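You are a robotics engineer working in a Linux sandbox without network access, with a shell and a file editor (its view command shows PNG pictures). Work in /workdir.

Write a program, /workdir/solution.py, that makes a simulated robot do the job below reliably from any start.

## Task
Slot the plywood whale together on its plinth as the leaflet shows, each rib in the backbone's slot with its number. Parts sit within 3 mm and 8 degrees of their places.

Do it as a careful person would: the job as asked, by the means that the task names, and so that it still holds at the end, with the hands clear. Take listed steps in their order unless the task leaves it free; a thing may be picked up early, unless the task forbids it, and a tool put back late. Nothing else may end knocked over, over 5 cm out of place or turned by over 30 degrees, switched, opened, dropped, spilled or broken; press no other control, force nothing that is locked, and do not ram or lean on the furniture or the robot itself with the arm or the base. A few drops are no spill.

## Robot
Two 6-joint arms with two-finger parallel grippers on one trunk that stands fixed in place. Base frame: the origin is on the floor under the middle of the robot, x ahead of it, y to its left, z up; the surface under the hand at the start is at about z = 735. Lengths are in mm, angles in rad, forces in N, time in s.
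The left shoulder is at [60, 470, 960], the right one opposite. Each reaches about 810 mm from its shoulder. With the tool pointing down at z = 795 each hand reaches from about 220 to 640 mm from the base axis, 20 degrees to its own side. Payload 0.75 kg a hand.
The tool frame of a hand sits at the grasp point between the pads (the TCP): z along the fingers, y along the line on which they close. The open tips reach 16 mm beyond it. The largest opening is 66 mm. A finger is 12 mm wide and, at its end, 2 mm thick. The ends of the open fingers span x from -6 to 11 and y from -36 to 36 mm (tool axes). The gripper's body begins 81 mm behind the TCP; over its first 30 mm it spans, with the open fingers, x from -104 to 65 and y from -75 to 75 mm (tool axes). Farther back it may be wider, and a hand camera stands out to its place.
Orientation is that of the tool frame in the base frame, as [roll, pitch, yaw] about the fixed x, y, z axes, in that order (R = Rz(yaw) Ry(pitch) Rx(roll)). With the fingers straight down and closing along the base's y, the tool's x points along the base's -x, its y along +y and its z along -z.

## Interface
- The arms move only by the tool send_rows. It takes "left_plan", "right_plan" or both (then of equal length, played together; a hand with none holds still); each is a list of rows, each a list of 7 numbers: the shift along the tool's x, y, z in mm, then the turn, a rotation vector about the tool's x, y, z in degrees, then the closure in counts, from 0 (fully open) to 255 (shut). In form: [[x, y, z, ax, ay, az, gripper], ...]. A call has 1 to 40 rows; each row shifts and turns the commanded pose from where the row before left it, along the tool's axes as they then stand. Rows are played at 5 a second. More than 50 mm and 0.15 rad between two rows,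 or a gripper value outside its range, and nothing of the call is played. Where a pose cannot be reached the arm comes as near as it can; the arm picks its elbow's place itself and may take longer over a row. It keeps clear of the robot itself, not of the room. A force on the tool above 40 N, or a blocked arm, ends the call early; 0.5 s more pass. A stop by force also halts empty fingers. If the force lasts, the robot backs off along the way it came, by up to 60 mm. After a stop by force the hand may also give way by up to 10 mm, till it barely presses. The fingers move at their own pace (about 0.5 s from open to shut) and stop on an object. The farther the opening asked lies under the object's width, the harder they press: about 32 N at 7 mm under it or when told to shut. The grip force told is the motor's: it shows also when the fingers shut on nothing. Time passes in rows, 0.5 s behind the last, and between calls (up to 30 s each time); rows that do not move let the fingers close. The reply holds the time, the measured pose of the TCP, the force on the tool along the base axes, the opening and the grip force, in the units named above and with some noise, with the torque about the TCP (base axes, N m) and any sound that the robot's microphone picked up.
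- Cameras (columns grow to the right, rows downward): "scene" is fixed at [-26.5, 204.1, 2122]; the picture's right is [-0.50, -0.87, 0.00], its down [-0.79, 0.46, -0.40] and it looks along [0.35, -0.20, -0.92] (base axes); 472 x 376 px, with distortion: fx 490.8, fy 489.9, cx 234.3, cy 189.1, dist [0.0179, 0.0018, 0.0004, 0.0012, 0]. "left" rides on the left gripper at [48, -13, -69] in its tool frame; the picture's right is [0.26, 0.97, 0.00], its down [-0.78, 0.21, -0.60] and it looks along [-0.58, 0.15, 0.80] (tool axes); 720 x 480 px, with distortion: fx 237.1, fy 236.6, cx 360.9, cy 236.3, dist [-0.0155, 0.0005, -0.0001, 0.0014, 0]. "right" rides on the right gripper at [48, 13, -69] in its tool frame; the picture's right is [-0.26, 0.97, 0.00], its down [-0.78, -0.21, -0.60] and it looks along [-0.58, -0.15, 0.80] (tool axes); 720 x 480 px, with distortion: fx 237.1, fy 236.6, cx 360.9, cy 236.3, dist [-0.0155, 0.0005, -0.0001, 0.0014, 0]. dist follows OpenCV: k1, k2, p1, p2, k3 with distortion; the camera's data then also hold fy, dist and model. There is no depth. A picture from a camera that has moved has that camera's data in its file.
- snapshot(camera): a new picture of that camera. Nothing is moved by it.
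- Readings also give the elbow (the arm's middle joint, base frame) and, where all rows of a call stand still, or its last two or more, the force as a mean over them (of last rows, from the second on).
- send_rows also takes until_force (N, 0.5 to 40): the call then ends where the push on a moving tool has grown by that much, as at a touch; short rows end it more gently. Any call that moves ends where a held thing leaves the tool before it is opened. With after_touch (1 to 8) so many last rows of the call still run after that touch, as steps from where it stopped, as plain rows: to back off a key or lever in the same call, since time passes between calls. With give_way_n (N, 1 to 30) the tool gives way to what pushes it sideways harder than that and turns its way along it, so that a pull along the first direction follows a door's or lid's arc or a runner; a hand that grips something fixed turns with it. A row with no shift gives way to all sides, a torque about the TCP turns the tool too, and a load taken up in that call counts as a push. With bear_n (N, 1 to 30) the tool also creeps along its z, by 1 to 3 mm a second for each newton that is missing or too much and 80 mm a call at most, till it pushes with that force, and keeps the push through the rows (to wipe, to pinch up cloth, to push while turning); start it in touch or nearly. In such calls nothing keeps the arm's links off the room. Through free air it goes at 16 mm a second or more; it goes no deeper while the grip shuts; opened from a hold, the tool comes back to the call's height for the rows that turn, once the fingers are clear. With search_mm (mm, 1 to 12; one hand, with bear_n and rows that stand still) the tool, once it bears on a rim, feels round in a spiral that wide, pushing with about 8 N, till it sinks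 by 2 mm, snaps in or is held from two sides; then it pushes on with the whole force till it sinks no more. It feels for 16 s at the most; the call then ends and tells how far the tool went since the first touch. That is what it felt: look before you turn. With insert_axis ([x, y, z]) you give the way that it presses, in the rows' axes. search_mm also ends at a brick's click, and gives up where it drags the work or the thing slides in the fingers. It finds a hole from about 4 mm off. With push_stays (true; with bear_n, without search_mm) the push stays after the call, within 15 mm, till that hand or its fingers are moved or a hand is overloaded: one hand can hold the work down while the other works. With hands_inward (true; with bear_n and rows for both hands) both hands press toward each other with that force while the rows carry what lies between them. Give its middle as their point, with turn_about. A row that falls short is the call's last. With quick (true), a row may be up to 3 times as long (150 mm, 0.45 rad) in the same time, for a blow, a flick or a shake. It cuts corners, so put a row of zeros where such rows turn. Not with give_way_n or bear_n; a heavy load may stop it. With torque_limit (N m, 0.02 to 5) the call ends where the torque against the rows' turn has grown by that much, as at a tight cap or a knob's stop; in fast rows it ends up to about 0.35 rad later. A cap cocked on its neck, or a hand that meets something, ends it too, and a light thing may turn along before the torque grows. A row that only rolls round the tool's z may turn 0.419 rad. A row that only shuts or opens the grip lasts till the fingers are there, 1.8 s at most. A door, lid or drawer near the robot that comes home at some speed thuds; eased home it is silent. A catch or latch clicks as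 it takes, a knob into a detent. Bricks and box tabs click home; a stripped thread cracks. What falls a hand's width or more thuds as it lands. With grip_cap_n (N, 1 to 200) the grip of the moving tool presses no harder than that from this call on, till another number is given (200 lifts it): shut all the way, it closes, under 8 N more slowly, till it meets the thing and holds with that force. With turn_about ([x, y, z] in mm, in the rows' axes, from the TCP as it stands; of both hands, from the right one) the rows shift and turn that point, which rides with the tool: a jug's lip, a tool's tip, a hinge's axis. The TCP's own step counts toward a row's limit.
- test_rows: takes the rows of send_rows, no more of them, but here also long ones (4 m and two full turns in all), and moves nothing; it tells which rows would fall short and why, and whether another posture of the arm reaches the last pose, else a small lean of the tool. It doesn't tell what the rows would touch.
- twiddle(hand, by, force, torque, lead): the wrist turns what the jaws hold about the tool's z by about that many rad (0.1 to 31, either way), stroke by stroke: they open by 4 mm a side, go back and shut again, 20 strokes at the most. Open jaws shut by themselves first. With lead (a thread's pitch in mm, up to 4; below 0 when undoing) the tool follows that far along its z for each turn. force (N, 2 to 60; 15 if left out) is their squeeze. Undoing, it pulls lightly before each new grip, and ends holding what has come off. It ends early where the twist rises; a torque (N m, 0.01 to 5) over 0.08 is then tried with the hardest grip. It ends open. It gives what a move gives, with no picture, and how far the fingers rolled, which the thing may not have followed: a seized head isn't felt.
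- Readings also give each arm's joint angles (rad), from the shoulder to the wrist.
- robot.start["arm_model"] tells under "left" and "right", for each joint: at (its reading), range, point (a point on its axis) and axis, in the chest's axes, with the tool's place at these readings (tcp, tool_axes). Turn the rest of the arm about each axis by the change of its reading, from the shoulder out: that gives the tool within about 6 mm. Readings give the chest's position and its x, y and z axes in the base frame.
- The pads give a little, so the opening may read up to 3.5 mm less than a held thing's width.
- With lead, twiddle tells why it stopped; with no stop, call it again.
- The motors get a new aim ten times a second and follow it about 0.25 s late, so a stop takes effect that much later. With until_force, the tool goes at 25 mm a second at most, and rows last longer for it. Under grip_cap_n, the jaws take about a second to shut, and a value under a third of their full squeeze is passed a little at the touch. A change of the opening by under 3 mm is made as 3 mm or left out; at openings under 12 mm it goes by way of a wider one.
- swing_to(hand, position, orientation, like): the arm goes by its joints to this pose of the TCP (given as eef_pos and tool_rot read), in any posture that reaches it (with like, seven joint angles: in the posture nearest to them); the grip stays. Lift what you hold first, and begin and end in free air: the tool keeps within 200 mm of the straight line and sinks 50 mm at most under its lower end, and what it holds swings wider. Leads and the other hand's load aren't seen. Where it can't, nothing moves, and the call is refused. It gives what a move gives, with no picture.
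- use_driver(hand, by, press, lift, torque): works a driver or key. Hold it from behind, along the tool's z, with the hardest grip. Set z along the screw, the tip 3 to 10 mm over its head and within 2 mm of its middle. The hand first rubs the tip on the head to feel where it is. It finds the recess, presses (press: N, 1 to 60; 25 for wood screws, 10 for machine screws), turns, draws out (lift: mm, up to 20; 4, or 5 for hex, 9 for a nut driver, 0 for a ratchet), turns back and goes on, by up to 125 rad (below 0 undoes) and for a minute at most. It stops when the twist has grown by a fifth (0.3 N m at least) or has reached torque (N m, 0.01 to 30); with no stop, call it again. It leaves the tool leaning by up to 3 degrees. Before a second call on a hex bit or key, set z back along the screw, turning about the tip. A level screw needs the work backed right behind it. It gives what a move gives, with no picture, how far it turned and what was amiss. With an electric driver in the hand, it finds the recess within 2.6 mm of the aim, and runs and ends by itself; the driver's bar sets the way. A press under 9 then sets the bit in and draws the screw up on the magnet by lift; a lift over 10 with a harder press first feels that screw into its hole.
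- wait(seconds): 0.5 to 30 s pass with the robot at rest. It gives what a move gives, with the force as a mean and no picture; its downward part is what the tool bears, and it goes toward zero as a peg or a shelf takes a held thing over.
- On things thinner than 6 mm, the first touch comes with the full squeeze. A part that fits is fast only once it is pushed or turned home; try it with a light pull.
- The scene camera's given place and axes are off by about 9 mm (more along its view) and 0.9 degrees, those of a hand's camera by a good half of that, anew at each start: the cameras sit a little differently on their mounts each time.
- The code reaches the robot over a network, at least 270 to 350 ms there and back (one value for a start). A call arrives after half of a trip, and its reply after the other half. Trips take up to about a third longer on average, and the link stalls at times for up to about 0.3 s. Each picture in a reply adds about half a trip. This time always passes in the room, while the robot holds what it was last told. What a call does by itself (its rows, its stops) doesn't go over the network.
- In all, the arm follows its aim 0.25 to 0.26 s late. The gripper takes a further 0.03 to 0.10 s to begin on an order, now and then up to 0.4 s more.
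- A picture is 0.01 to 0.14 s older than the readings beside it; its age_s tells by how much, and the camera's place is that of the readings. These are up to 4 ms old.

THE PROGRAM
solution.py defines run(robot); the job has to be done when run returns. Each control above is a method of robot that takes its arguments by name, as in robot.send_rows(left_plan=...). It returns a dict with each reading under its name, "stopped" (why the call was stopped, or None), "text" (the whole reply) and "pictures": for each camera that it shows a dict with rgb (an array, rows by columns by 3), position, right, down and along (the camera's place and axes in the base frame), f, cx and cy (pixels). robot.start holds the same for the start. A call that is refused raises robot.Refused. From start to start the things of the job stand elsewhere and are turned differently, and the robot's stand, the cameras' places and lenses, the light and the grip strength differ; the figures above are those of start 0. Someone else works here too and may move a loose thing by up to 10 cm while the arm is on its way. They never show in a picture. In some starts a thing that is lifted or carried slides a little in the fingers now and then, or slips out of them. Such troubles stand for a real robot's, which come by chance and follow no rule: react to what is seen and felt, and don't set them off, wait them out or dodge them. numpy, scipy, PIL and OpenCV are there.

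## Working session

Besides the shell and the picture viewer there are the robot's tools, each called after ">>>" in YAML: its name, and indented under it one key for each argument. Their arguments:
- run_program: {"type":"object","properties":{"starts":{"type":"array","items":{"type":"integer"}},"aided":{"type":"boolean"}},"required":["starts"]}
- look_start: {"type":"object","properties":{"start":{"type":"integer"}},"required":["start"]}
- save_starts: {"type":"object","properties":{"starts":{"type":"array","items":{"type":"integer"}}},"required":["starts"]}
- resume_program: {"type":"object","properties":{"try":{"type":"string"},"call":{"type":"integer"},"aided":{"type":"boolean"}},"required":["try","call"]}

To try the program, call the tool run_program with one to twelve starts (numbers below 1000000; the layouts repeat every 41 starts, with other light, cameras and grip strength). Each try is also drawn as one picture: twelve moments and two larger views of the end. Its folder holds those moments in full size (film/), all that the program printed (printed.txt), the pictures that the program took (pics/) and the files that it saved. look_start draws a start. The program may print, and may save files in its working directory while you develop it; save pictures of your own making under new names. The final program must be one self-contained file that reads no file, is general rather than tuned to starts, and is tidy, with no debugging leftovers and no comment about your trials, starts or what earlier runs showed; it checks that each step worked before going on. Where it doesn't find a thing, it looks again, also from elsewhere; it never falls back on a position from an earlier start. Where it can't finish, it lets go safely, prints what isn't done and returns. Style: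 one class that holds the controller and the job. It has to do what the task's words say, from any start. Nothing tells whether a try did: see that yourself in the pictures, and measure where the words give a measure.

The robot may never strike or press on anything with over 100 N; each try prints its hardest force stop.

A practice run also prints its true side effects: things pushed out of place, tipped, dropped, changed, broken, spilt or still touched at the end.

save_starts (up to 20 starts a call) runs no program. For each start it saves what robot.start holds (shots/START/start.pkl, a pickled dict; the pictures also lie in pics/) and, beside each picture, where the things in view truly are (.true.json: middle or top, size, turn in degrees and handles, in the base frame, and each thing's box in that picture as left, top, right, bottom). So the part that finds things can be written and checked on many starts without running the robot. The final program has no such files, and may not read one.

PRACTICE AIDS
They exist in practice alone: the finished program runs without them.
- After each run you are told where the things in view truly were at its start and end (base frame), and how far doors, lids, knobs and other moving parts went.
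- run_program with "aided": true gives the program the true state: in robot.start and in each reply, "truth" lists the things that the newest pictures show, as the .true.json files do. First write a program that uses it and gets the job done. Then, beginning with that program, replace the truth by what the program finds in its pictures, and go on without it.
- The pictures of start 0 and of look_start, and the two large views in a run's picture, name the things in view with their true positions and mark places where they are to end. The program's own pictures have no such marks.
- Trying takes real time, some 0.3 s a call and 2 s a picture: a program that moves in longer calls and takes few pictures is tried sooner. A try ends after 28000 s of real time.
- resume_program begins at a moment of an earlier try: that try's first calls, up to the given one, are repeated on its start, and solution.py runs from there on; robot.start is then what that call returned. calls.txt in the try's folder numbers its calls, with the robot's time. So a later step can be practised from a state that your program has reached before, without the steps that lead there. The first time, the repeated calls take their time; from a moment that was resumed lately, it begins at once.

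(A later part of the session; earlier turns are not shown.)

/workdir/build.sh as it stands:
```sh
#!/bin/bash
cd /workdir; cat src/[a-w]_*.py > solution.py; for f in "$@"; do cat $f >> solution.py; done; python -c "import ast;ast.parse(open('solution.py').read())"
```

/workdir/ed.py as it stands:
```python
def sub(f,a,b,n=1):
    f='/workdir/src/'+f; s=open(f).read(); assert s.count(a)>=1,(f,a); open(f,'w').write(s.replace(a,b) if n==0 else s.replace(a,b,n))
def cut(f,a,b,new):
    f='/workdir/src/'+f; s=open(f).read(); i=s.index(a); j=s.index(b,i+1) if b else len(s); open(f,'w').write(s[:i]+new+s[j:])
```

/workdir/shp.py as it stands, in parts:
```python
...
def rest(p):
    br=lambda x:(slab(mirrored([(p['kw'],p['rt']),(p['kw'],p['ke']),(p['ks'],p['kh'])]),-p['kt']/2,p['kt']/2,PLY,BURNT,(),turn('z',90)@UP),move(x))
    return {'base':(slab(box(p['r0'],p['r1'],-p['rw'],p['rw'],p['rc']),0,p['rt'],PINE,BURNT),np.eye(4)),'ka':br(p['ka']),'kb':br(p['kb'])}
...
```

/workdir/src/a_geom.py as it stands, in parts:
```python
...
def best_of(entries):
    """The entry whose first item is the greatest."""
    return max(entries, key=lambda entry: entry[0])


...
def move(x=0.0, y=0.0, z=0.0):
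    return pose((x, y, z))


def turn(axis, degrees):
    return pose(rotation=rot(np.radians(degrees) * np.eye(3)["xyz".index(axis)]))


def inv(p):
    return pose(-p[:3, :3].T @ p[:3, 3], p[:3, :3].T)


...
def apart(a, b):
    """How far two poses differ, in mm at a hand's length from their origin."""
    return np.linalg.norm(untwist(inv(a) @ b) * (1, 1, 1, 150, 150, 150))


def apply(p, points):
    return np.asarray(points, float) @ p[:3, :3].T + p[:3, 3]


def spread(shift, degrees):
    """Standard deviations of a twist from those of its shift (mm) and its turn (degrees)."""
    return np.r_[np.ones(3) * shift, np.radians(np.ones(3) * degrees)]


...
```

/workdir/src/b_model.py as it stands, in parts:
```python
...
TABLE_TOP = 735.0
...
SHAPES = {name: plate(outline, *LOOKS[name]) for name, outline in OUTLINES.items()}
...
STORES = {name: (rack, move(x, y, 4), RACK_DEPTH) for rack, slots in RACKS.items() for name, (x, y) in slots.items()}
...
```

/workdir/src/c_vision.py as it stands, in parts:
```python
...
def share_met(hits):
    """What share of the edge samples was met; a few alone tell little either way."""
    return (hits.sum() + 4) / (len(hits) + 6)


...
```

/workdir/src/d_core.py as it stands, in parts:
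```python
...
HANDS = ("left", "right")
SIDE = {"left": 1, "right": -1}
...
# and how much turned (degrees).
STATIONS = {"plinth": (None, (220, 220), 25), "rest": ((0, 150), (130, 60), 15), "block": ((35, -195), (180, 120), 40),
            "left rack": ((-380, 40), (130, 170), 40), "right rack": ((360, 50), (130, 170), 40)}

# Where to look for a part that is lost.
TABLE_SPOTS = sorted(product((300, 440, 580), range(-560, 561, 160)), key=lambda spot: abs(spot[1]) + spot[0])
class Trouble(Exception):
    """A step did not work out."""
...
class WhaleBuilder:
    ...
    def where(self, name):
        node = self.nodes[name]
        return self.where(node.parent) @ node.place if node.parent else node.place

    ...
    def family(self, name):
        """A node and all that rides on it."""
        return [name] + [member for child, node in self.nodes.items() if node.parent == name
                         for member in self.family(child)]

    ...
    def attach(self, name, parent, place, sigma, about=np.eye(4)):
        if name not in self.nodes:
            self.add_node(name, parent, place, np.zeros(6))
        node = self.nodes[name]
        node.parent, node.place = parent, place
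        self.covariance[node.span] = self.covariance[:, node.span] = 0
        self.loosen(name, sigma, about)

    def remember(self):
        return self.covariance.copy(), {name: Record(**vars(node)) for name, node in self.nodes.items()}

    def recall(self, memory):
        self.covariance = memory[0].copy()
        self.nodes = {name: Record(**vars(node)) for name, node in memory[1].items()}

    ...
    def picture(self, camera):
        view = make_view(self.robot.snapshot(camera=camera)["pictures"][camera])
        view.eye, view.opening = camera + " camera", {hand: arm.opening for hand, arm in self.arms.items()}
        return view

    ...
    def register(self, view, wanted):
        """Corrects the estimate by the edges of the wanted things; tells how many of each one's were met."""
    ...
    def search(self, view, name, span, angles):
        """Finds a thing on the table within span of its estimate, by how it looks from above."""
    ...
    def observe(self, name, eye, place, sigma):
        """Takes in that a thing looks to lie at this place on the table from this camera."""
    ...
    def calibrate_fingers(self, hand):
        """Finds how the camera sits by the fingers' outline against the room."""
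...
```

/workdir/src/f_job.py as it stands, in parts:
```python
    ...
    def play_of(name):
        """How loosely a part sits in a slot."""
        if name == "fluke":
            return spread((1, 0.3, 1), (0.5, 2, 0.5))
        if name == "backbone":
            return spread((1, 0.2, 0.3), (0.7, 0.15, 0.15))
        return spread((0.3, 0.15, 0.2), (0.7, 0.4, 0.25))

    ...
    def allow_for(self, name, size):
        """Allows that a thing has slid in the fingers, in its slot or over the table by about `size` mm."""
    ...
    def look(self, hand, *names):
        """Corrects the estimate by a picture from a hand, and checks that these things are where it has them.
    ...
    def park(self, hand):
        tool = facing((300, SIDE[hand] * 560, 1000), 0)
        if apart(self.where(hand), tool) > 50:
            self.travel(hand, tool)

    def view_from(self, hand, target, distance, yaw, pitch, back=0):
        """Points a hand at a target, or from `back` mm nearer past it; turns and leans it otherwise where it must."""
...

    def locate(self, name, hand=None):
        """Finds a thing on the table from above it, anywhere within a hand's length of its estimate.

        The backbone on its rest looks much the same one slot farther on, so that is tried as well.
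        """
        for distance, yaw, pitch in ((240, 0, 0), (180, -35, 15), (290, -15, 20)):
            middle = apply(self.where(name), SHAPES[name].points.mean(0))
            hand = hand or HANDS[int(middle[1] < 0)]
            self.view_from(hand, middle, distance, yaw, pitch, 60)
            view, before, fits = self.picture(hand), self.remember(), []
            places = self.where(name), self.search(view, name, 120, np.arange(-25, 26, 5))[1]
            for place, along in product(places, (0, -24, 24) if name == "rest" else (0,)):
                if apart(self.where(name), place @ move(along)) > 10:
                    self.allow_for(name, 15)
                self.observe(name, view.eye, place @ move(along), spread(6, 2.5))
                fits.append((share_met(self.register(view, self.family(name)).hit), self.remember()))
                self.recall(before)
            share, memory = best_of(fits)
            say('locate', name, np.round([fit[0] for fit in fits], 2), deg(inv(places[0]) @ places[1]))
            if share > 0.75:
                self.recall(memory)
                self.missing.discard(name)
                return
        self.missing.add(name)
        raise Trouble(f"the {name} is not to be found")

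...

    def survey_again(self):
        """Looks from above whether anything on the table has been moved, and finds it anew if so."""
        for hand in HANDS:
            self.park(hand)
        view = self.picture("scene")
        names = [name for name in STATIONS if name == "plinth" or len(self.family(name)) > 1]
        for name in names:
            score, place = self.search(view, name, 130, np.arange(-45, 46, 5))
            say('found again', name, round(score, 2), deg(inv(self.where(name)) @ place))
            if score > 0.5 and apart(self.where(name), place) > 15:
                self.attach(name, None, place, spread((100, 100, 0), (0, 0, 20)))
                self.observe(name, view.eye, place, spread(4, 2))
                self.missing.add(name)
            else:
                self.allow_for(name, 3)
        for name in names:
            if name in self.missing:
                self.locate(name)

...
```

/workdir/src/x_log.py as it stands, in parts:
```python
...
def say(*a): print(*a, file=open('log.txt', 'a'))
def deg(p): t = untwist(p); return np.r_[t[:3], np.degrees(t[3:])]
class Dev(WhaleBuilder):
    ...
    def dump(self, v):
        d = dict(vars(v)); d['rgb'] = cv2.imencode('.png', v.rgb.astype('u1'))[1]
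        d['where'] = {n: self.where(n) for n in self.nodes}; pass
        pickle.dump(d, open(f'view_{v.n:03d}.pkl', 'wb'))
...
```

View /workdir/v/w.png

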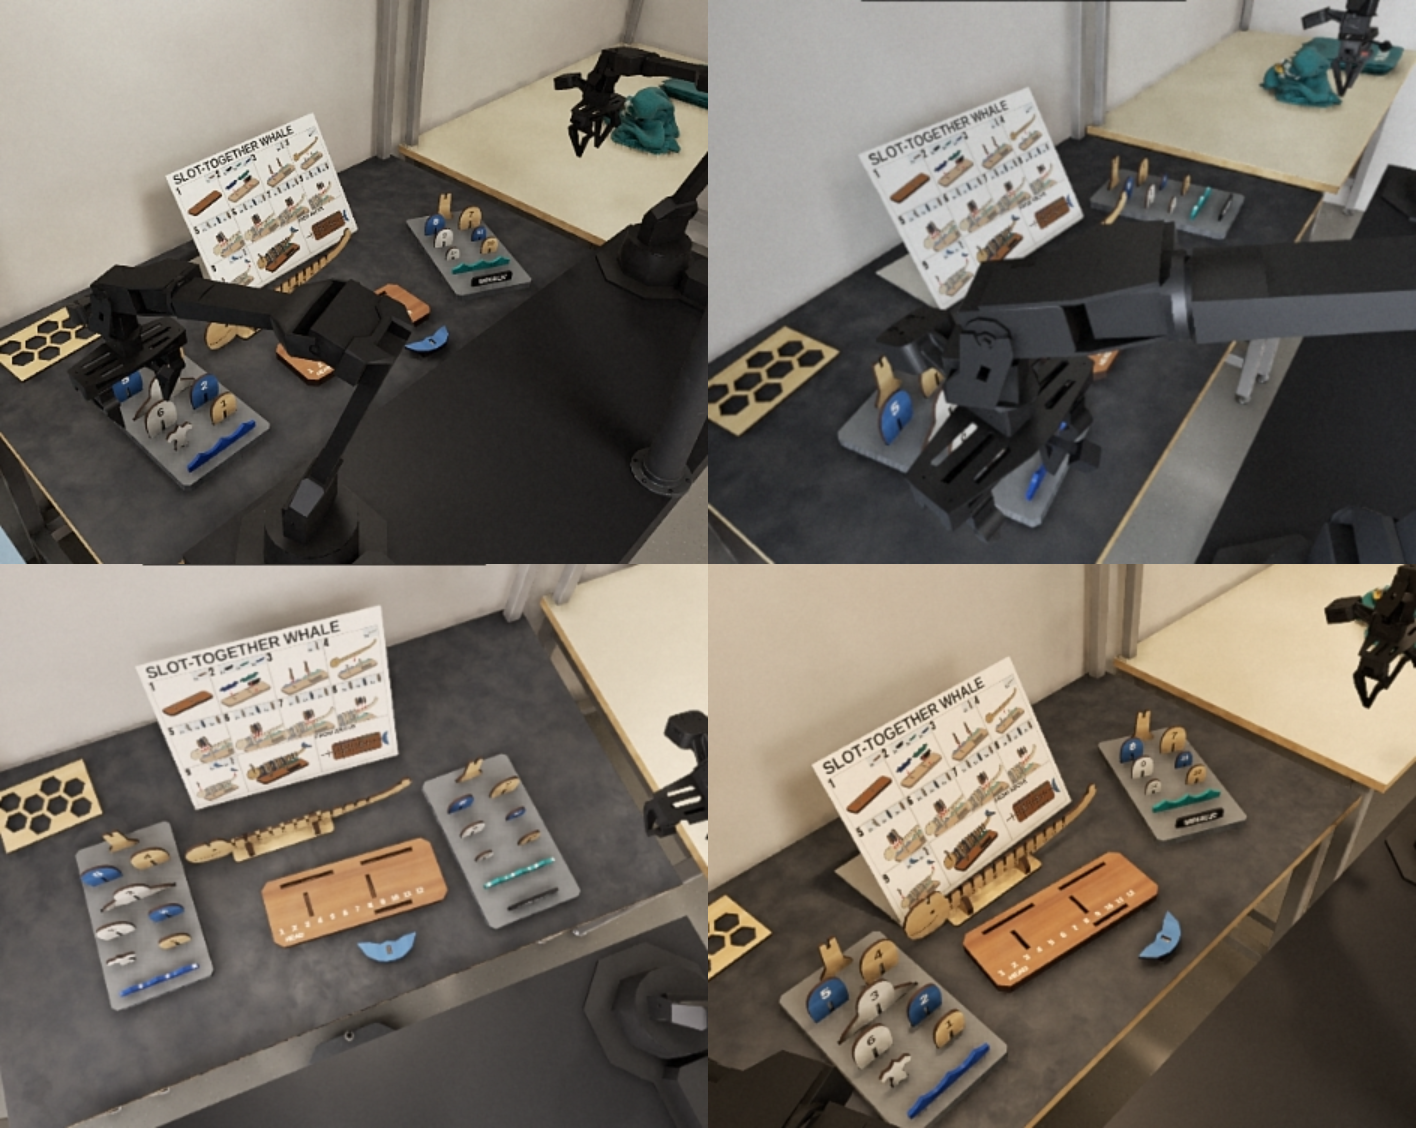

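```bash
cd /workdir && export OMP_NUM_THREADS=1 && python - <<'E'
from ed import *
cut('f_job.py','    def locate(','    def survey_again','''    def match(self, view, name):
        """Fits a thing on the table to a view, about its estimate or by its likeness; gives the share met and the fit.

        The backbone on its rest looks much the same one slot farther on, so that is tried as well.
        """
        _, span, angle = STATIONS[name]
        before, fits = self.remember(), []
        places = self.where(name), self.search(view, name, span, np.arange(-angle, angle + 1, 5))[1]
        for place, along in product(places, (0, -24, 24) if name == "rest" else (0,)):
            if apart(self.where(name), place @ move(along)) > 10:
                self.allow_for(name, 15)
            self.observe(name, view.eye, place @ move(along), spread(6, 2.5))
            fits.append((share_met(self.register(view, self.family(name)).hit), self.remember()))
            self.recall(before)
        say('locate', name, np.round([fit[0] for fit in fits], 2), deg(inv(places[0]) @ places[1]))
        return best_of(fits)

    def locate(self, name, hand=None):
        """Looks down on and around where a thing is expected, till it shows well in the middle of a view."""
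        around = iter(((0, 70), (0, -70), (90, 0), (-90, 0), (0, 0)))
        aside = (0, 0)
        for distance, yaw, pitch in ((280, 0, 0), (240, -10, 5), (290, -15, 20), (200, -35, 15), (240, 0, 0)):
            aim = self.where(name) @ move(*aside)
            middle = apply(aim, SHAPES[name].points.mean(0))
            eye = hand or HANDS[int(middle[1] < 0)]
            self.view_from(eye, middle, distance, yaw, pitch, 60)
            share, memory = self.match(self.picture(eye), name)
            aside = (0, 0) if share > 0.6 else next(around)
            if share > 0.6:
                self.recall(memory)
            if share > 0.75 and np.linalg.norm((self.where(name) - aim)[:3, 3]) < 40:
                self.missing.discard(name)
                return
        self.missing.add(name)
        raise Trouble(f"the {name} is not to be found")

    def expect(self, *names):
        """Puts things where the search for them begins, with their parts in them; the leaflet stands behind the rest."""
        for name in names:
            guess, span, angle = STATIONS[name]
            place = self.where("plinth") @ move(*guess) if guess else move(460, 20, TABLE_TOP) @ turn("z", -90)
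            self.attach(name, None, place, spread((*span, 0), (0, 0, angle)))
            for part, (store, spot, _) in STORES.items():
                if store == name:
                    self.attach(part, name, spot, self.play_of(part))
        self.attach("leaflet", None, self.where("rest") @ move(0, 28), np.zeros(6))

    def survey(self):
        """Finds the plinth, the racks and the rest of the kit, and by them how the scene camera sits."""
        for hand in HANDS:
            self.calibrate_fingers(hand)
            self.park(hand)
        view = self.picture("scene")
        self.expect(*STATIONS)
        self.locate("plinth")
        self.expect(*[name for name in STATIONS if name != "plinth"])
        self.locate("rest")
        self.expect()
        for hand in HANDS:
            self.locate("plinth", hand)
            for distance, yaw, pitch in ((170, -30, 20), (130, -60, 15), (130, -90, 30), (130, 0, 30)):
                self.view_from(hand, apply(self.where("plinth"), (-SIDE[hand] * 70, 0, 20)), distance, yaw, pitch)
                self.look(hand, "plinth")
            self.locate(hand + " rack")
        self.locate("block")
        for name in STATIONS:
            score, place = self.search(view, name, 45, [0])
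            say('found', name, round(score, 2), deg(inv(self.where(name)) @ place))
            if score > 0.55:
                self.observe(name, view.eye, place, spread(4, 2))

''')
cut('d_core.py','STATIONS = {','# Where to look for a part','''STATIONS = {"plinth": (None, (200, 150), 25), "rest": ((0, 150), (140, 90), 20), "block": ((35, -195), (180, 120), 40),
            "left rack": ((-380, 40), (120, 170), 40), "right rack": ((360, 50), (120, 170), 40)}

''')
E
cat > src/y_surv.py <<'E'

def run(robot):
    b = Dev(robot)
    try:
        b.survey()
        pickle.dump({n: b.where(n) for n in STATIONS}, open('found.pkl', 'wb'))
    except Trouble as e: print('FAILED', e)
E
./build.sh src/x_log.py src/y_surv.py
```

```text
(no output)
```

>>> run_program:
  starts: [96,128,85,136,171,181,168,172,176,173,164,175]
  aided: true

```text
start 96: the program ran to its end; ended at 180 s after 58 calls; force stops 0; side effects: none; picture: runs/037_start96/film.png
truly, at the start (base frame, mm): slotted plinth middle [411.0, 38.0, 745.0], turned -93.0 degrees; plywood leg middle [619.0, 426.0, 782.0], turned -88.0 degrees; plywood leg middle [560.0, -412.0, 782.0], turned -116.0 degrees; blue wave middle [349.0, 417.0, 757.0], turned -88.0 degrees; teal wave middle [367.0, -316.0, 757.0], turned -116.0 degrees; black name plate middle [319.0, -292.0, 756.0], turned -116.0 degrees; beige rib middle [405.0, 373.0, 772.0], turned -88.0 degrees; blue rib middle [459.0, 375.0, 776.0], turned -88.0 degrees; white flipper rib middle [511.0, 423.0, 779.0], turned -88.0 degrees; beige rib middle [567.0, 379.0, 780.0], turned -88.0 degrees; blue rib middle [564.0, 471.0, 779.0], turned -88.0 degrees; white rib middle [456.0, 467.0, 778.0], turned -88.0 degrees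; beige rib middle [492.0, -429.0, 775.0], turned -116.0 degrees; blue rib middle [533.0, -347.0, 772.0], turned -116.0 degrees; white rib middle [484.0, -323.0, 769.0], turned -116.0 degrees; beige rib middle [395.0, -381.0, 766.0], turned -116.0 degrees
truly, at the end (base frame, mm): slotted plinth middle [411.0, 38.0, 745.0], turned -93.0 degrees; plywood leg middle [619.0, 426.0, 782.0], turned -88.0 degrees; plywood leg middle [560.0, -412.0, 782.0], turned -116.0 degrees; blue wave middle [349.0, 417.0, 757.0], turned -88.0 degrees; teal wave middle [367.0, -316.0, 757.0], turned -116.0 degrees; black name plate middle [319.0, -292.0, 756.0], turned -116.0 degrees; beige rib middle [405.0, 373.0, 772.0], turned -88.0 degrees; blue rib middle [459.0, 375.0, 776.0], turned -88.0 degrees; white flipper rib middle [511.0, 423.0, 779.0], turned -88.0 degrees; beige rib middle [567.0, 379.0, 780.0], turned -88.0 degrees; blue rib middle [564.0, 471.0, 779.0], turned -88.0 degrees; white rib middle [456.0, 467.0, 778.0], turned -88.0 degrees; beige rib middle [492.0, -429.0, 775.0], turned -116.0 degrees; blue rib middle [533.0, -347.0, 772.0], turned -116.0 degrees; white rib middle [484.0, -323.0, 769.0], turned -116.0 degrees; beige rib middle [395.0, -381.0, 766.0], turned -116.0 degrees

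start 128: the program ran to its end; ended at 185 s after 61 calls; force stops 0; side effects: none; picture: runs/037_start128/film.png
truly, at the start (base frame, mm): slotted plinth middle [494.0, 61.0, 745.0], turned -84.0 degrees; plywood leg middle [665.0, 424.0, 782.0], turned -80.0 degrees; plywood leg middle [709.0, -332.0, 782.0], turned -84.0 degrees; blue wave middle [399.0, 379.0, 757.0], turned -80.0 degrees; teal wave middle [494.0, -355.0, 757.0], turned -84.0 degrees; black name plate middle [440.0, -361.0, 756.0], turned -84.0 degrees; beige rib middle [460.0, 343.0, 772.0], turned -80.0 degrees; blue rib middle [513.0, 352.0, 776.0], turned -80.0 degrees; white flipper rib middle [559.0, 406.0, 779.0], turned -80.0 degrees; beige rib middle [620.0, 370.0, 780.0], turned -80.0 degrees; blue rib middle [604.0, 461.0, 779.0], turned -80.0 degrees; white rib middle [498.0, 442.0, 778.0], turned -80.0 degrees; beige rib middle [660.0, -384.0, 775.0], turned -84.0 degrees; blue rib middle [650.0, -292.0, 772.0], turned -84.0 degrees; white rib middle [597.0, -298.0, 769.0], turned -84.0 degrees; beige rib middle [553.0, -395.0, 766.0], turned -84.0 degrees
truly, at the end (base frame, mm): slotted plinth middle [494.0, 61.0, 745.0], turned -84.0 degrees; plywood leg middle [665.0, 424.0, 782.0], turned -80.0 degrees; plywood leg middle [709.0, -332.0, 782.0], turned -84.0 degrees; blue wave middle [399.0, 379.0, 757.0], turned -80.0 degrees; teal wave middle [494.0, -355.0, 757.0], turned -84.0 degrees; black name plate middle [440.0, -361.0, 756.0], turned -84.0 degrees; blue rib middle [513.0, 352.0, 776.0], turned -80.0 degrees; white flipper rib middle [559.0, 406.0, 779.0], turned -80.0 degrees; beige rib middle [620.0, 370.0, 780.0], turned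 -80.0 degrees; blue rib middle [604.0, 461.0, 779.0], turned -80.0 degrees; white rib middle [498.0, 442.0, 778.0], turned -80.0 degrees; beige rib middle [660.0, -384.0, 775.0], turned -84.0 degrees; blue rib middle [650.0, -292.0, 772.0], turned -84.0 degrees; white rib middle [597.0, -298.0, 769.0], turned -84.0 degrees; beige rib middle [553.0, -395.0, 766.0], turned -84.0 degrees; blue rib middle [606.0, -389.0, 763.0], turned -84.0 degrees

start 85: the program ran to its end; ended at 164 s after 56 calls; force stops 0; side effects: none; picture: runs/037_start85/film.png
truly, at the start (base frame, mm): slotted plinth middle [485.0, -2.0, 745.0], turned -99.0 degrees; plywood leg middle [662.0, 321.0, 782.0], turned -90.0 degrees; plywood leg middle [697.0, -462.0, 782.0], turned -117.0 degrees; blue wave middle [392.0, 319.0, 757.0], turned -90.0 degrees; teal wave middle [505.0, -364.0, 757.0], turned -117.0 degrees; black name plate middle [457.0, -339.0, 756.0], turned -117.0 degrees; beige rib middle [447.0, 274.0, 772.0], turned -90.0 degrees; blue rib middle [501.0, 274.0, 776.0], turned -90.0 degrees; white flipper rib middle [554.0, 321.0, 779.0], turned -90.0 degrees; beige rib middle [609.0, 275.0, 780.0], turned -90.0 degrees; blue rib middle [608.0, 367.0, 779.0], turned -90.0 degrees; white rib middle [500.0, 366.0, 778.0], turned -90.0 degrees; beige rib middle [628.0, -479.0, 775.0], turned -117.0 degrees; blue rib middle [670.0, -397.0, 772.0], turned -117.0 degrees; white rib middle [622.0, -372.0, 769.0], turned -117.0 degrees; beige rib middle [532.0, -429.0, 766.0], turned -117.0 degrees
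truly, at the end (base frame, mm): slotted plinth middle [485.0, -2.0, 745.0], turned -99.0 degrees; plywood leg middle [662.0, 321.0, 782.0], turned -90.0 degrees; plywood leg middle [697.0, -462.0, 782.0], turned -117.0 degrees; blue wave middle [392.0, 319.0, 757.0], turned -90.0 degrees; teal wave middle [505.0, -364.0, 757.0], turned -117.0 degrees; black name plate middle [457.0, -339.0, 756.0], turned -117.0 degrees; beige rib middle [447.0, 274.0, 772.0], turned -90.0 degrees; blue rib middle [501.0, 274.0, 776.0], turned -90.0 degrees; white flipper rib middle [554.0, 321.0, 779.0], turned -90.0 degrees; beige rib middle [609.0, 275.0, 780.0], turned -90.0 degrees; blue rib middle [608.0, 367.0, 779.0], turned -90.0 degrees; white rib middle [500.0, 366.0, 778.0], turned -90.0 degrees; beige rib middle [628.0, -479.0, 775.0], turned -117.0 degrees; blue rib middle [670.0, -397.0, 772.0], turned -117.0 degrees; white rib middle [622.0, -372.0, 769.0], turned -117.0 degrees; blue rib middle [580.0, -454.0, 763.0], turned -117.0 degrees

start 136: the program ran to its end; ended at 184 s after 59 calls; force stops 0; side effects: none; picture: runs/037_start136/film.png
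truly, at the start (base frame, mm): slotted plinth middle [433.0, -107.0, 745.0], turned -94.0 degrees; plywood leg middle [674.0, 271.0, 782.0], turned -90.0 degrees; plywood leg middle [571.0, -402.0, 782.0], turned -89.0 degrees; blue wave middle [404.0, 271.0, 757.0], turned -90.0 degrees; teal wave middle [355.0, -405.0, 757.0], turned -89.0 degrees; black name plate middle [301.0, -406.0, 756.0], turned -89.0 degrees; beige rib middle [458.0, 225.0, 772.0], turned -90.0 degrees; blue rib middle [512.0, 225.0, 776.0], turned -90.0 degrees; white flipper rib middle [566.0, 271.0, 779.0], turned -90.0 degrees; beige rib middle [620.0, 225.0, 780.0], turned -90.0 degrees; blue rib middle [620.0, 317.0, 779.0], turned -90.0 degrees; white rib middle [512.0, 317.0, 778.0], turned -90.0 degrees; beige rib middle [518.0, -449.0, 775.0], turned -89.0 degrees; blue rib middle [516.0, -357.0, 772.0], turned -89.0 degrees; white rib middle [462.0, -357.0, 769.0], turned -89.0 degrees; beige rib middle [410.0, -450.0, 766.0], turned -89.0 degrees
truly, at the end (base frame, mm): slotted plinth middle [433.0, -107.0, 745.0], turned -94.0 degrees; plywood leg middle [674.0, 271.0, 782.0], turned -90.0 degrees; plywood leg middle [571.0, -402.0, 782.0], turned -89.0 degrees; blue wave middle [404.0, 271.0, 757.0], turned -90.0 degrees; teal wave middle [355.0, -405.0, 757.0], turned -89.0 degrees; black name plate middle [301.0, -406.0, 756.0], turned -89.0 degrees; beige rib middle [458.0, 225.0, 772.0], turned -90.0 degrees; blue rib middle [512.0, 225.0, 776.0], turned -90.0 degrees; white flipper rib middle [566.0, 271.0, 779.0], turned -90.0 degrees; beige rib middle [620.0, 225.0, 780.0], turned -90.0 degrees; blue rib middle [620.0, 317.0, 779.0], turned -90.0 degrees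; white rib middle [512.0, 317.0, 778.0], turned -90.0 degrees; beige rib middle [518.0, -449.0, 775.0], turned -89.0 degrees; blue rib middle [516.0, -357.0, 772.0], turned -89.0 degrees; white rib middle [462.0, -357.0, 769.0], turned -89.0 degrees; beige rib middle [410.0, -450.0, 766.0], turned -89.0 degrees

start 171: the program ran to its end; ended at 172 s after 61 calls; force stops 0; side effects: none; picture: runs/037_start171/film.png
truly, at the start (base frame, mm): slotted plinth middle [520.0, 147.0, 745.0], turned -88.0 degrees; plywood leg middle [742.0, 491.0, 782.0], turned -86.0 degrees; plywood leg middle [713.0, -288.0, 782.0], turned -97.0 degrees; blue wave middle [473.0, 471.0, 757.0], turned -86.0 degrees; teal wave middle [499.0, -263.0, 757.0], turned -97.0 degrees; black name plate middle [445.0, -256.0, 756.0], turned -97.0 degrees; beige rib middle [530.0, 429.0, 772.0], turned -86.0 degrees; blue rib middle [584.0, 433.0, 776.0], turned -86.0 degrees; white flipper rib middle [635.0, 483.0, 779.0], turned -86.0 degrees; beige rib middle [692.0, 441.0, 780.0], turned -86.0 degrees; blue rib middle [685.0, 532.0, 779.0], turned -86.0 degrees; white rib middle [578.0, 525.0, 778.0], turned -86.0 degrees; beige rib middle [654.0, -327.0, 775.0], turned -97.0 degrees; blue rib middle [665.0, -236.0, 772.0], turned -97.0 degrees; white rib middle [611.0, -229.0, 769.0], turned -97.0 degrees; beige rib middle [547.0, -315.0, 766.0], turned -97.0 degrees
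truly, at the end (base frame, mm): slotted plinth middle [520.0, 147.0, 745.0], turned -88.0 degrees; plywood leg middle [742.0, 491.0, 782.0], turned -86.0 degrees; plywood leg middle [713.0, -288.0, 782.0], turned -97.0 degrees; blue wave middle [473.0, 471.0, 757.0], turned -86.0 degrees; teal wave middle [499.0, -263.0, 757.0], turned -97.0 degrees; black name plate middle [445.0, -256.0, 756.0], turned -97.0 degrees; beige rib middle [530.0, 429.0, 772.0], turned -86.0 degrees; blue rib middle [584.0, 433.0, 776.0], turned -86.0 degrees; white flipper rib middle [635.0, 483.0, 779.0], turned -86.0 degrees; beige rib middle [692.0, 441.0, 780.0], turned -86.0 degrees; blue rib middle [685.0, 532.0, 779.0], turned -86.0 degrees; white rib middle [578.0, 525.0, 778.0], turned -86.0 degrees; beige rib middle [654.0, -327.0, 775.0], turned -97.0 degrees; blue rib middle [665.0, -236.0, 772.0], turned -97.0 degrees; white rib middle [611.0, -229.0, 769.0], turned -97.0 degrees; beige rib middle [547.0, -315.0, 766.0], turned -97.0 degrees

start 181: the program ran to its end; ended at 175 s after 59 calls; force stops 0; side effects: none; picture: runs/037_start181/film.png
truly, at the start (base frame, mm): slotted plinth middle [532.0, 113.0, 745.0], turned -94.0 degrees; plywood leg middle [681.0, 458.0, 782.0], turned -86.0 degrees; plywood leg middle [728.0, -258.0, 782.0], turned -79.0 degrees; blue wave middle [411.0, 440.0, 757.0], turned -86.0 degrees; teal wave middle [516.0, -301.0, 757.0], turned -79.0 degrees; black name plate middle [464.0, -311.0, 756.0], turned -79.0 degrees; beige rib middle [468.0, 398.0, 772.0], turned -86.0 degrees; blue rib middle [522.0, 401.0, 776.0], turned -86.0 degrees; white flipper rib middle [573.0, 451.0, 779.0], turned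 -86.0 degrees; beige rib middle [630.0, 408.0, 780.0], turned -86.0 degrees; blue rib middle [624.0, 500.0, 779.0], turned -86.0 degrees; white rib middle [516.0, 493.0, 778.0], turned -86.0 degrees; beige rib middle [684.0, -314.0, 775.0], turned -79.0 degrees; blue rib middle [666.0, -224.0, 772.0], turned -79.0 degrees; white rib middle [613.0, -234.0, 769.0], turned -79.0 degrees; beige rib middle [578.0, -335.0, 766.0], turned -79.0 degrees
truly, at the end (base frame, mm): slotted plinth middle [532.0, 113.0, 745.0], turned -94.0 degrees; plywood leg middle [681.0, 458.0, 782.0], turned -86.0 degrees; plywood leg middle [728.0, -258.0, 782.0], turned -79.0 degrees; blue wave middle [411.0, 440.0, 757.0], turned -86.0 degrees; teal wave middle [516.0, -301.0, 757.0], turned -79.0 degrees; black name plate middle [464.0, -311.0, 756.0], turned -79.0 degrees; beige rib middle [468.0, 398.0, 772.0], turned -86.0 degrees; blue rib middle [522.0, 401.0, 776.0], turned -86.0 degrees; white flipper rib middle [573.0, 451.0, 779.0], turned -86.0 degrees; beige rib middle [630.0, 408.0, 780.0], turned -86.0 degrees; blue rib middle [624.0, 500.0, 779.0], turned -86.0 degrees; white rib middle [516.0, 493.0, 778.0], turned -86.0 degrees; beige rib middle [684.0, -314.0, 775.0], turned -79.0 degrees; blue rib middle [666.0, -224.0, 772.0], turned -79.0 degrees; white rib middle [613.0, -234.0, 769.0], turned -79.0 degrees; beige rib middle [578.0, -335.0, 766.0], turned -79.0 degrees

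start 168: the program ran to its end; ended at 173 s after 57 calls; force stops 0; side effects: none; picture: runs/037_start168/film.png
truly, at the start (base frame, mm): slotted plinth middle [532.0, 49.0, 745.0], turned -87.0 degrees; plywood leg middle [702.0, 447.0, 782.0], turned -86.0 degrees; plywood leg middle [671.0, -291.0, 782.0], turned -93.0 degrees; blue wave middle [433.0, 428.0, 757.0], turned -86.0 degrees; teal wave middle [455.0, -281.0, 757.0], turned -93.0 degrees; black name plate middle [402.0, -279.0, 756.0], turned -93.0 degrees; beige rib middle [490.0, 386.0, 772.0], turned -86.0 degrees; blue rib middle [543.0, 390.0, 776.0], turned -86.0 degrees; white flipper rib middle [594.0, 439.0, 779.0], turned -86.0 degrees; beige rib middle [651.0, 397.0, 780.0], turned -86.0 degrees; blue rib middle [645.0, 489.0, 779.0], turned -86.0 degrees; white rib middle [537.0, 481.0, 778.0], turned -86.0 degrees; beige rib middle [615.0, -334.0, 775.0], turned -93.0 degrees; blue rib middle [619.0, -242.0, 772.0], turned -93.0 degrees; white rib middle [565.0, -240.0, 769.0], turned -93.0 degrees; beige rib middle [507.0, -329.0, 766.0], turned -93.0 degrees
truly, at the end (base frame, mm): slotted plinth middle [532.0, 49.0, 745.0], turned -87.0 degrees; plywood leg middle [702.0, 447.0, 782.0], turned -86.0 degrees; plywood leg middle [671.0, -291.0, 782.0], turned -93.0 degrees; blue wave middle [433.0, 428.0, 757.0], turned -86.0 degrees; teal wave middle [455.0, -281.0, 757.0], turned -93.0 degrees; black name plate middle [402.0, -279.0, 756.0], turned -93.0 degrees; beige rib middle [490.0, 386.0, 772.0], turned -86.0 degrees; blue rib middle [543.0, 390.0, 776.0], turned -86.0 degrees; white flipper rib middle [594.0, 439.0, 779.0], turned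 -86.0 degrees; beige rib middle [651.0, 397.0, 780.0], turned -86.0 degrees; blue rib middle [645.0, 489.0, 779.0], turned -86.0 degrees; white rib middle [537.0, 481.0, 778.0], turned -86.0 degrees; beige rib middle [615.0, -334.0, 775.0], turned -93.0 degrees; blue rib middle [619.0, -242.0, 772.0], turned -93.0 degrees; white rib middle [565.0, -240.0, 769.0], turned -93.0 degrees; beige rib middle [507.0, -329.0, 766.0], turned -93.0 degrees

start 172: the program ran to its end; ended at 168 s after 58 calls; force stops 0; side effects: none; picture: runs/037_start172/film.png
truly, at the start (base frame, mm): slotted plinth middle [378.0, 19.0, 745.0], turned -84.0 degrees; plywood leg middle [543.0, 434.0, 782.0], turned -89.0 degrees; plywood leg middle [553.0, -313.0, 782.0], turned -84.0 degrees; blue wave middle [273.0, 429.0, 757.0], turned -89.0 degrees; teal wave middle [338.0, -335.0, 757.0], turned -84.0 degrees; black name plate middle [284.0, -340.0, 756.0], turned -84.0 degrees; beige rib middle [328.0, 384.0, 772.0], turned -89.0 degrees; blue rib middle [382.0, 385.0, 776.0], turned -89.0 degrees; white flipper rib middle [435.0, 432.0, 779.0], turned -89.0 degrees; beige rib middle [490.0, 387.0, 780.0], turned -89.0 degrees; blue rib middle [488.0, 479.0, 779.0], turned -89.0 degrees; white rib middle [380.0, 477.0, 778.0], turned -89.0 degrees; beige rib middle [504.0, -364.0, 775.0], turned -84.0 degrees; blue rib middle [494.0, -273.0, 772.0], turned -84.0 degrees; white rib middle [440.0, -278.0, 769.0], turned -84.0 degrees; beige rib middle [396.0, -375.0, 766.0], turned -84.0 degrees
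truly, at the end (base frame, mm): slotted plinth middle [378.0, 19.0, 745.0], turned -84.0 degrees; plywood leg middle [543.0, 434.0, 782.0], turned -89.0 degrees; plywood leg middle [553.0, -313.0, 782.0], turned -84.0 degrees; blue wave middle [273.0, 429.0, 757.0], turned -89.0 degrees; teal wave middle [338.0, -335.0, 757.0], turned -84.0 degrees; black name plate middle [284.0, -340.0, 756.0], turned -84.0 degrees; beige rib middle [328.0, 384.0, 772.0], turned -89.0 degrees; blue rib middle [382.0, 385.0, 776.0], turned -89.0 degrees; white flipper rib middle [435.0, 432.0, 779.0], turned -89.0 degrees; beige rib middle [490.0, 387.0, 780.0], turned -89.0 degrees; blue rib middle [488.0, 479.0, 779.0], turned -89.0 degrees; white rib middle [380.0, 477.0, 778.0], turned -89.0 degrees; beige rib middle [504.0, -364.0, 775.0], turned -84.0 degrees; blue rib middle [494.0, -273.0, 772.0], turned -84.0 degrees; white rib middle [440.0, -278.0, 769.0], turned -84.0 degrees; beige rib middle [396.0, -375.0, 766.0], turned -84.0 degrees

start 176: the program ran to its end; ended at 179 s after 59 calls; force stops 0; side effects: none; picture: runs/037_start176/film.png
truly, at the start (base frame, mm): slotted plinth middle [517.0, 62.0, 745.0], turned -94.0 degrees; plywood leg middle [760.0, 480.0, 782.0], turned -91.0 degrees; plywood leg middle [712.0, -285.0, 782.0], turned -84.0 degrees; blue wave middle [490.0, 483.0, 757.0], turned -91.0 degrees; teal wave middle [497.0, -308.0, 757.0], turned -84.0 degrees; black name plate middle [443.0, -313.0, 756.0], turned -84.0 degrees; beige rib middle [543.0, 436.0, 772.0], turned -91.0 degrees; blue rib middle [597.0, 436.0, 776.0], turned -91.0 degrees; white flipper rib middle [652.0, 481.0, 779.0], turned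 -91.0 degrees; beige rib middle [705.0, 434.0, 780.0], turned -91.0 degrees; blue rib middle [706.0, 526.0, 779.0], turned -91.0 degrees; white rib middle [598.0, 528.0, 778.0], turned -91.0 degrees; beige rib middle [663.0, -336.0, 775.0], turned -84.0 degrees; blue rib middle [653.0, -245.0, 772.0], turned -84.0 degrees; white rib middle [599.0, -250.0, 769.0], turned -84.0 degrees; beige rib middle [556.0, -348.0, 766.0], turned -84.0 degrees
truly, at the end (base frame, mm): slotted plinth middle [517.0, 62.0, 745.0], turned -94.0 degrees; plywood leg middle [760.0, 480.0, 782.0], turned -91.0 degrees; plywood leg middle [712.0, -285.0, 782.0], turned -84.0 degrees; blue wave middle [490.0, 483.0, 757.0], turned -91.0 degrees; teal wave middle [497.0, -308.0, 757.0], turned -84.0 degrees; black name plate middle [443.0, -313.0, 756.0], turned -84.0 degrees; beige rib middle [543.0, 436.0, 772.0], turned -91.0 degrees; blue rib middle [597.0, 436.0, 776.0], turned -91.0 degrees; white flipper rib middle [652.0, 481.0, 779.0], turned -91.0 degrees; beige rib middle [705.0, 434.0, 780.0], turned -91.0 degrees; blue rib middle [706.0, 526.0, 779.0], turned -91.0 degrees; white rib middle [598.0, 528.0, 778.0], turned -91.0 degrees; beige rib middle [663.0, -336.0, 775.0], turned -84.0 degrees; blue rib middle [653.0, -245.0, 772.0], turned -84.0 degrees; white rib middle [599.0, -250.0, 769.0], turned -84.0 degrees; beige rib middle [556.0, -348.0, 766.0], turned -84.0 degrees

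start 173: the program ran to its end; ended at 176 s after 59 calls; force stops 0; side effects: none; picture: runs/037_start173/film.png
truly, at the start (base frame, mm): slotted plinth middle [495.0, 65.0, 745.0], turned -85.0 degrees; plywood leg middle [667.0, 509.0, 782.0], turned -73.0 degrees; plywood leg middle [610.0, -321.0, 782.0], turned -96.0 degrees; blue wave middle [409.0, 431.0, 757.0], turned -73.0 degrees; teal wave middle [396.0, -298.0, 757.0], turned -96.0 degrees; black name plate middle [342.0, -292.0, 756.0], turned -96.0 degrees; beige rib middle [474.0, 402.0, 772.0], turned -73.0 degrees; blue rib middle [526.0, 418.0, 776.0], turned -73.0 degrees; white flipper rib middle [564.0, 478.0, 779.0], turned -73.0 degrees; beige rib middle [629.0, 449.0, 780.0], turned -73.0 degrees; blue rib middle [602.0, 537.0, 779.0], turned -73.0 degrees; white rib middle [499.0, 506.0, 778.0], turned -73.0 degrees; beige rib middle [552.0, -361.0, 775.0], turned -96.0 degrees; blue rib middle [562.0, -269.0, 772.0], turned -96.0 degrees; white rib middle [508.0, -264.0, 769.0], turned -96.0 degrees; beige rib middle [444.0, -349.0, 766.0], turned -96.0 degrees
truly, at the end (base frame, mm): slotted plinth middle [495.0, 65.0, 745.0], turned -85.0 degrees; plywood leg middle [667.0, 509.0, 782.0], turned -73.0 degrees; plywood leg middle [610.0, -321.0, 782.0], turned -96.0 degrees; blue wave middle [409.0, 431.0, 757.0], turned -73.0 degrees; teal wave middle [396.0, -298.0, 757.0], turned -96.0 degrees; black name plate middle [342.0, -292.0, 756.0], turned -96.0 degrees; beige rib middle [474.0, 402.0, 772.0], turned -73.0 degrees; blue rib middle [526.0, 418.0, 776.0], turned -73.0 degrees; white flipper rib middle [564.0, 478.0, 779.0], turned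 -73.0 degrees; beige rib middle [629.0, 449.0, 780.0], turned -73.0 degrees; blue rib middle [602.0, 537.0, 779.0], turned -73.0 degrees; white rib middle [499.0, 506.0, 778.0], turned -73.0 degrees; beige rib middle [552.0, -361.0, 775.0], turned -96.0 degrees; blue rib middle [562.0, -269.0, 772.0], turned -96.0 degrees; white rib middle [508.0, -264.0, 769.0], turned -96.0 degrees; beige rib middle [444.0, -349.0, 766.0], turned -96.0 degrees

start 164: the program ran to its end; ended at 207 s after 62 calls; force stops 0; side effects: none; picture: runs/037_start164/film.png
truly, at the start (base frame, mm): slotted plinth middle [418.0, -26.0, 745.0], turned -85.0 degrees; plywood leg middle [662.0, 349.0, 782.0], turned -100.0 degrees; plywood leg middle [617.0, -382.0, 782.0], turned -86.0 degrees; blue wave middle [396.0, 398.0, 757.0], turned -100.0 degrees; teal wave middle [402.0, -397.0, 757.0], turned -86.0 degrees; black name plate middle [348.0, -401.0, 756.0], turned -86.0 degrees; beige rib middle [441.0, 343.0, 772.0], turned -100.0 degrees; blue rib middle [494.0, 333.0, 776.0], turned -100.0 degrees; white flipper rib middle [556.0, 369.0, 779.0], turned -100.0 degrees; beige rib middle [600.0, 314.0, 780.0], turned -100.0 degrees; blue rib middle [617.0, 404.0, 779.0], turned -100.0 degrees; white rib middle [511.0, 424.0, 778.0], turned -100.0 degrees; beige rib middle [566.0, -432.0, 775.0], turned -86.0 degrees; blue rib middle [560.0, -340.0, 772.0], turned -86.0 degrees; white rib middle [506.0, -344.0, 769.0], turned -86.0 degrees; beige rib middle [459.0, -439.0, 766.0], turned -86.0 degrees
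truly, at the end (base frame, mm): slotted plinth middle [418.0, -26.0, 745.0], turned -85.0 degrees; plywood leg middle [662.0, 349.0, 782.0], turned -100.0 degrees; plywood leg middle [617.0, -382.0, 782.0], turned -86.0 degrees; blue wave middle [396.0, 398.0, 757.0], turned -100.0 degrees; teal wave middle [402.0, -397.0, 757.0], turned -86.0 degrees; black name plate middle [348.0, -401.0, 756.0], turned -86.0 degrees; beige rib middle [441.0, 343.0, 772.0], turned -100.0 degrees; blue rib middle [494.0, 333.0, 776.0], turned -100.0 degrees; white flipper rib middle [556.0, 369.0, 779.0], turned -100.0 degrees; beige rib middle [600.0, 314.0, 780.0], turned -100.0 degrees; blue rib middle [617.0, 404.0, 779.0], turned -100.0 degrees; white rib middle [511.0, 424.0, 778.0], turned -100.0 degrees; beige rib middle [566.0, -432.0, 775.0], turned -86.0 degrees; blue rib middle [560.0, -340.0, 772.0], turned -86.0 degrees; white rib middle [506.0, -344.0, 769.0], turned -86.0 degrees; beige rib middle [459.0, -439.0, 766.0], turned -86.0 degrees

start 175: the program ran to its end; ended at 158 s after 56 calls; force stops 0; side effects: none; picture: runs/037_start175/film.png
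truly, at the start (base frame, mm): slotted plinth middle [482.0, 63.0, 745.0], turned -92.0 degrees; plywood leg middle [651.0, 418.0, 782.0], turned -94.0 degrees; plywood leg middle [684.0, -343.0, 782.0], turned -86.0 degrees; blue wave middle [382.0, 434.0, 757.0], turned -94.0 degrees; teal wave middle [469.0, -359.0, 757.0], turned -86.0 degrees; black name plate middle [415.0, -363.0, 756.0], turned -86.0 degrees; beige rib middle [433.0, 385.0, 772.0], turned -94.0 degrees; blue rib middle [487.0, 382.0, 776.0], turned -94.0 degrees; white flipper rib middle [543.0, 424.0, 779.0], turned -94.0 degrees; beige rib middle [594.0, 375.0, 780.0], turned -94.0 degrees; blue rib middle [600.0, 467.0, 779.0], turned -94.0 degrees; white rib middle [492.0, 473.0, 778.0], turned -94.0 degrees; beige rib middle [634.0, -393.0, 775.0], turned -86.0 degrees; blue rib middle [627.0, -301.0, 772.0], turned -86.0 degrees; white rib middle [573.0, -305.0, 769.0], turned -86.0 degrees; beige rib middle [526.0, -401.0, 766.0], turned -86.0 degrees
truly, at the end (base frame, mm): slotted plinth middle [482.0, 63.0, 745.0], turned -92.0 degrees; plywood leg middle [651.0, 418.0, 782.0], turned -94.0 degrees; plywood leg middle [684.0, -343.0, 782.0], turned -86.0 degrees; blue wave middle [382.0, 434.0, 757.0], turned -94.0 degrees; teal wave middle [469.0, -359.0, 757.0], turned -86.0 degrees; black name plate middle [415.0, -363.0, 756.0], turned -86.0 degrees; beige rib middle [433.0, 385.0, 772.0], turned -94.0 degrees; blue rib middle [487.0, 382.0, 776.0], turned -94.0 degrees; white flipper rib middle [543.0, 424.0, 779.0], turned -94.0 degrees; beige rib middle [594.0, 375.0, 780.0], turned -94.0 degrees; blue rib middle [600.0, 467.0, 779.0], turned -94.0 degrees; white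 rib middle [492.0, 473.0, 778.0], turned -94.0 degrees; beige rib middle [634.0, -393.0, 775.0], turned -86.0 degrees; blue rib middle [627.0, -301.0, 772.0], turned -86.0 degrees; white rib middle [573.0, -305.0, 769.0], turned -86.0 degrees; beige rib middle [526.0, -401.0, 766.0], turned -86.0 degrees
```

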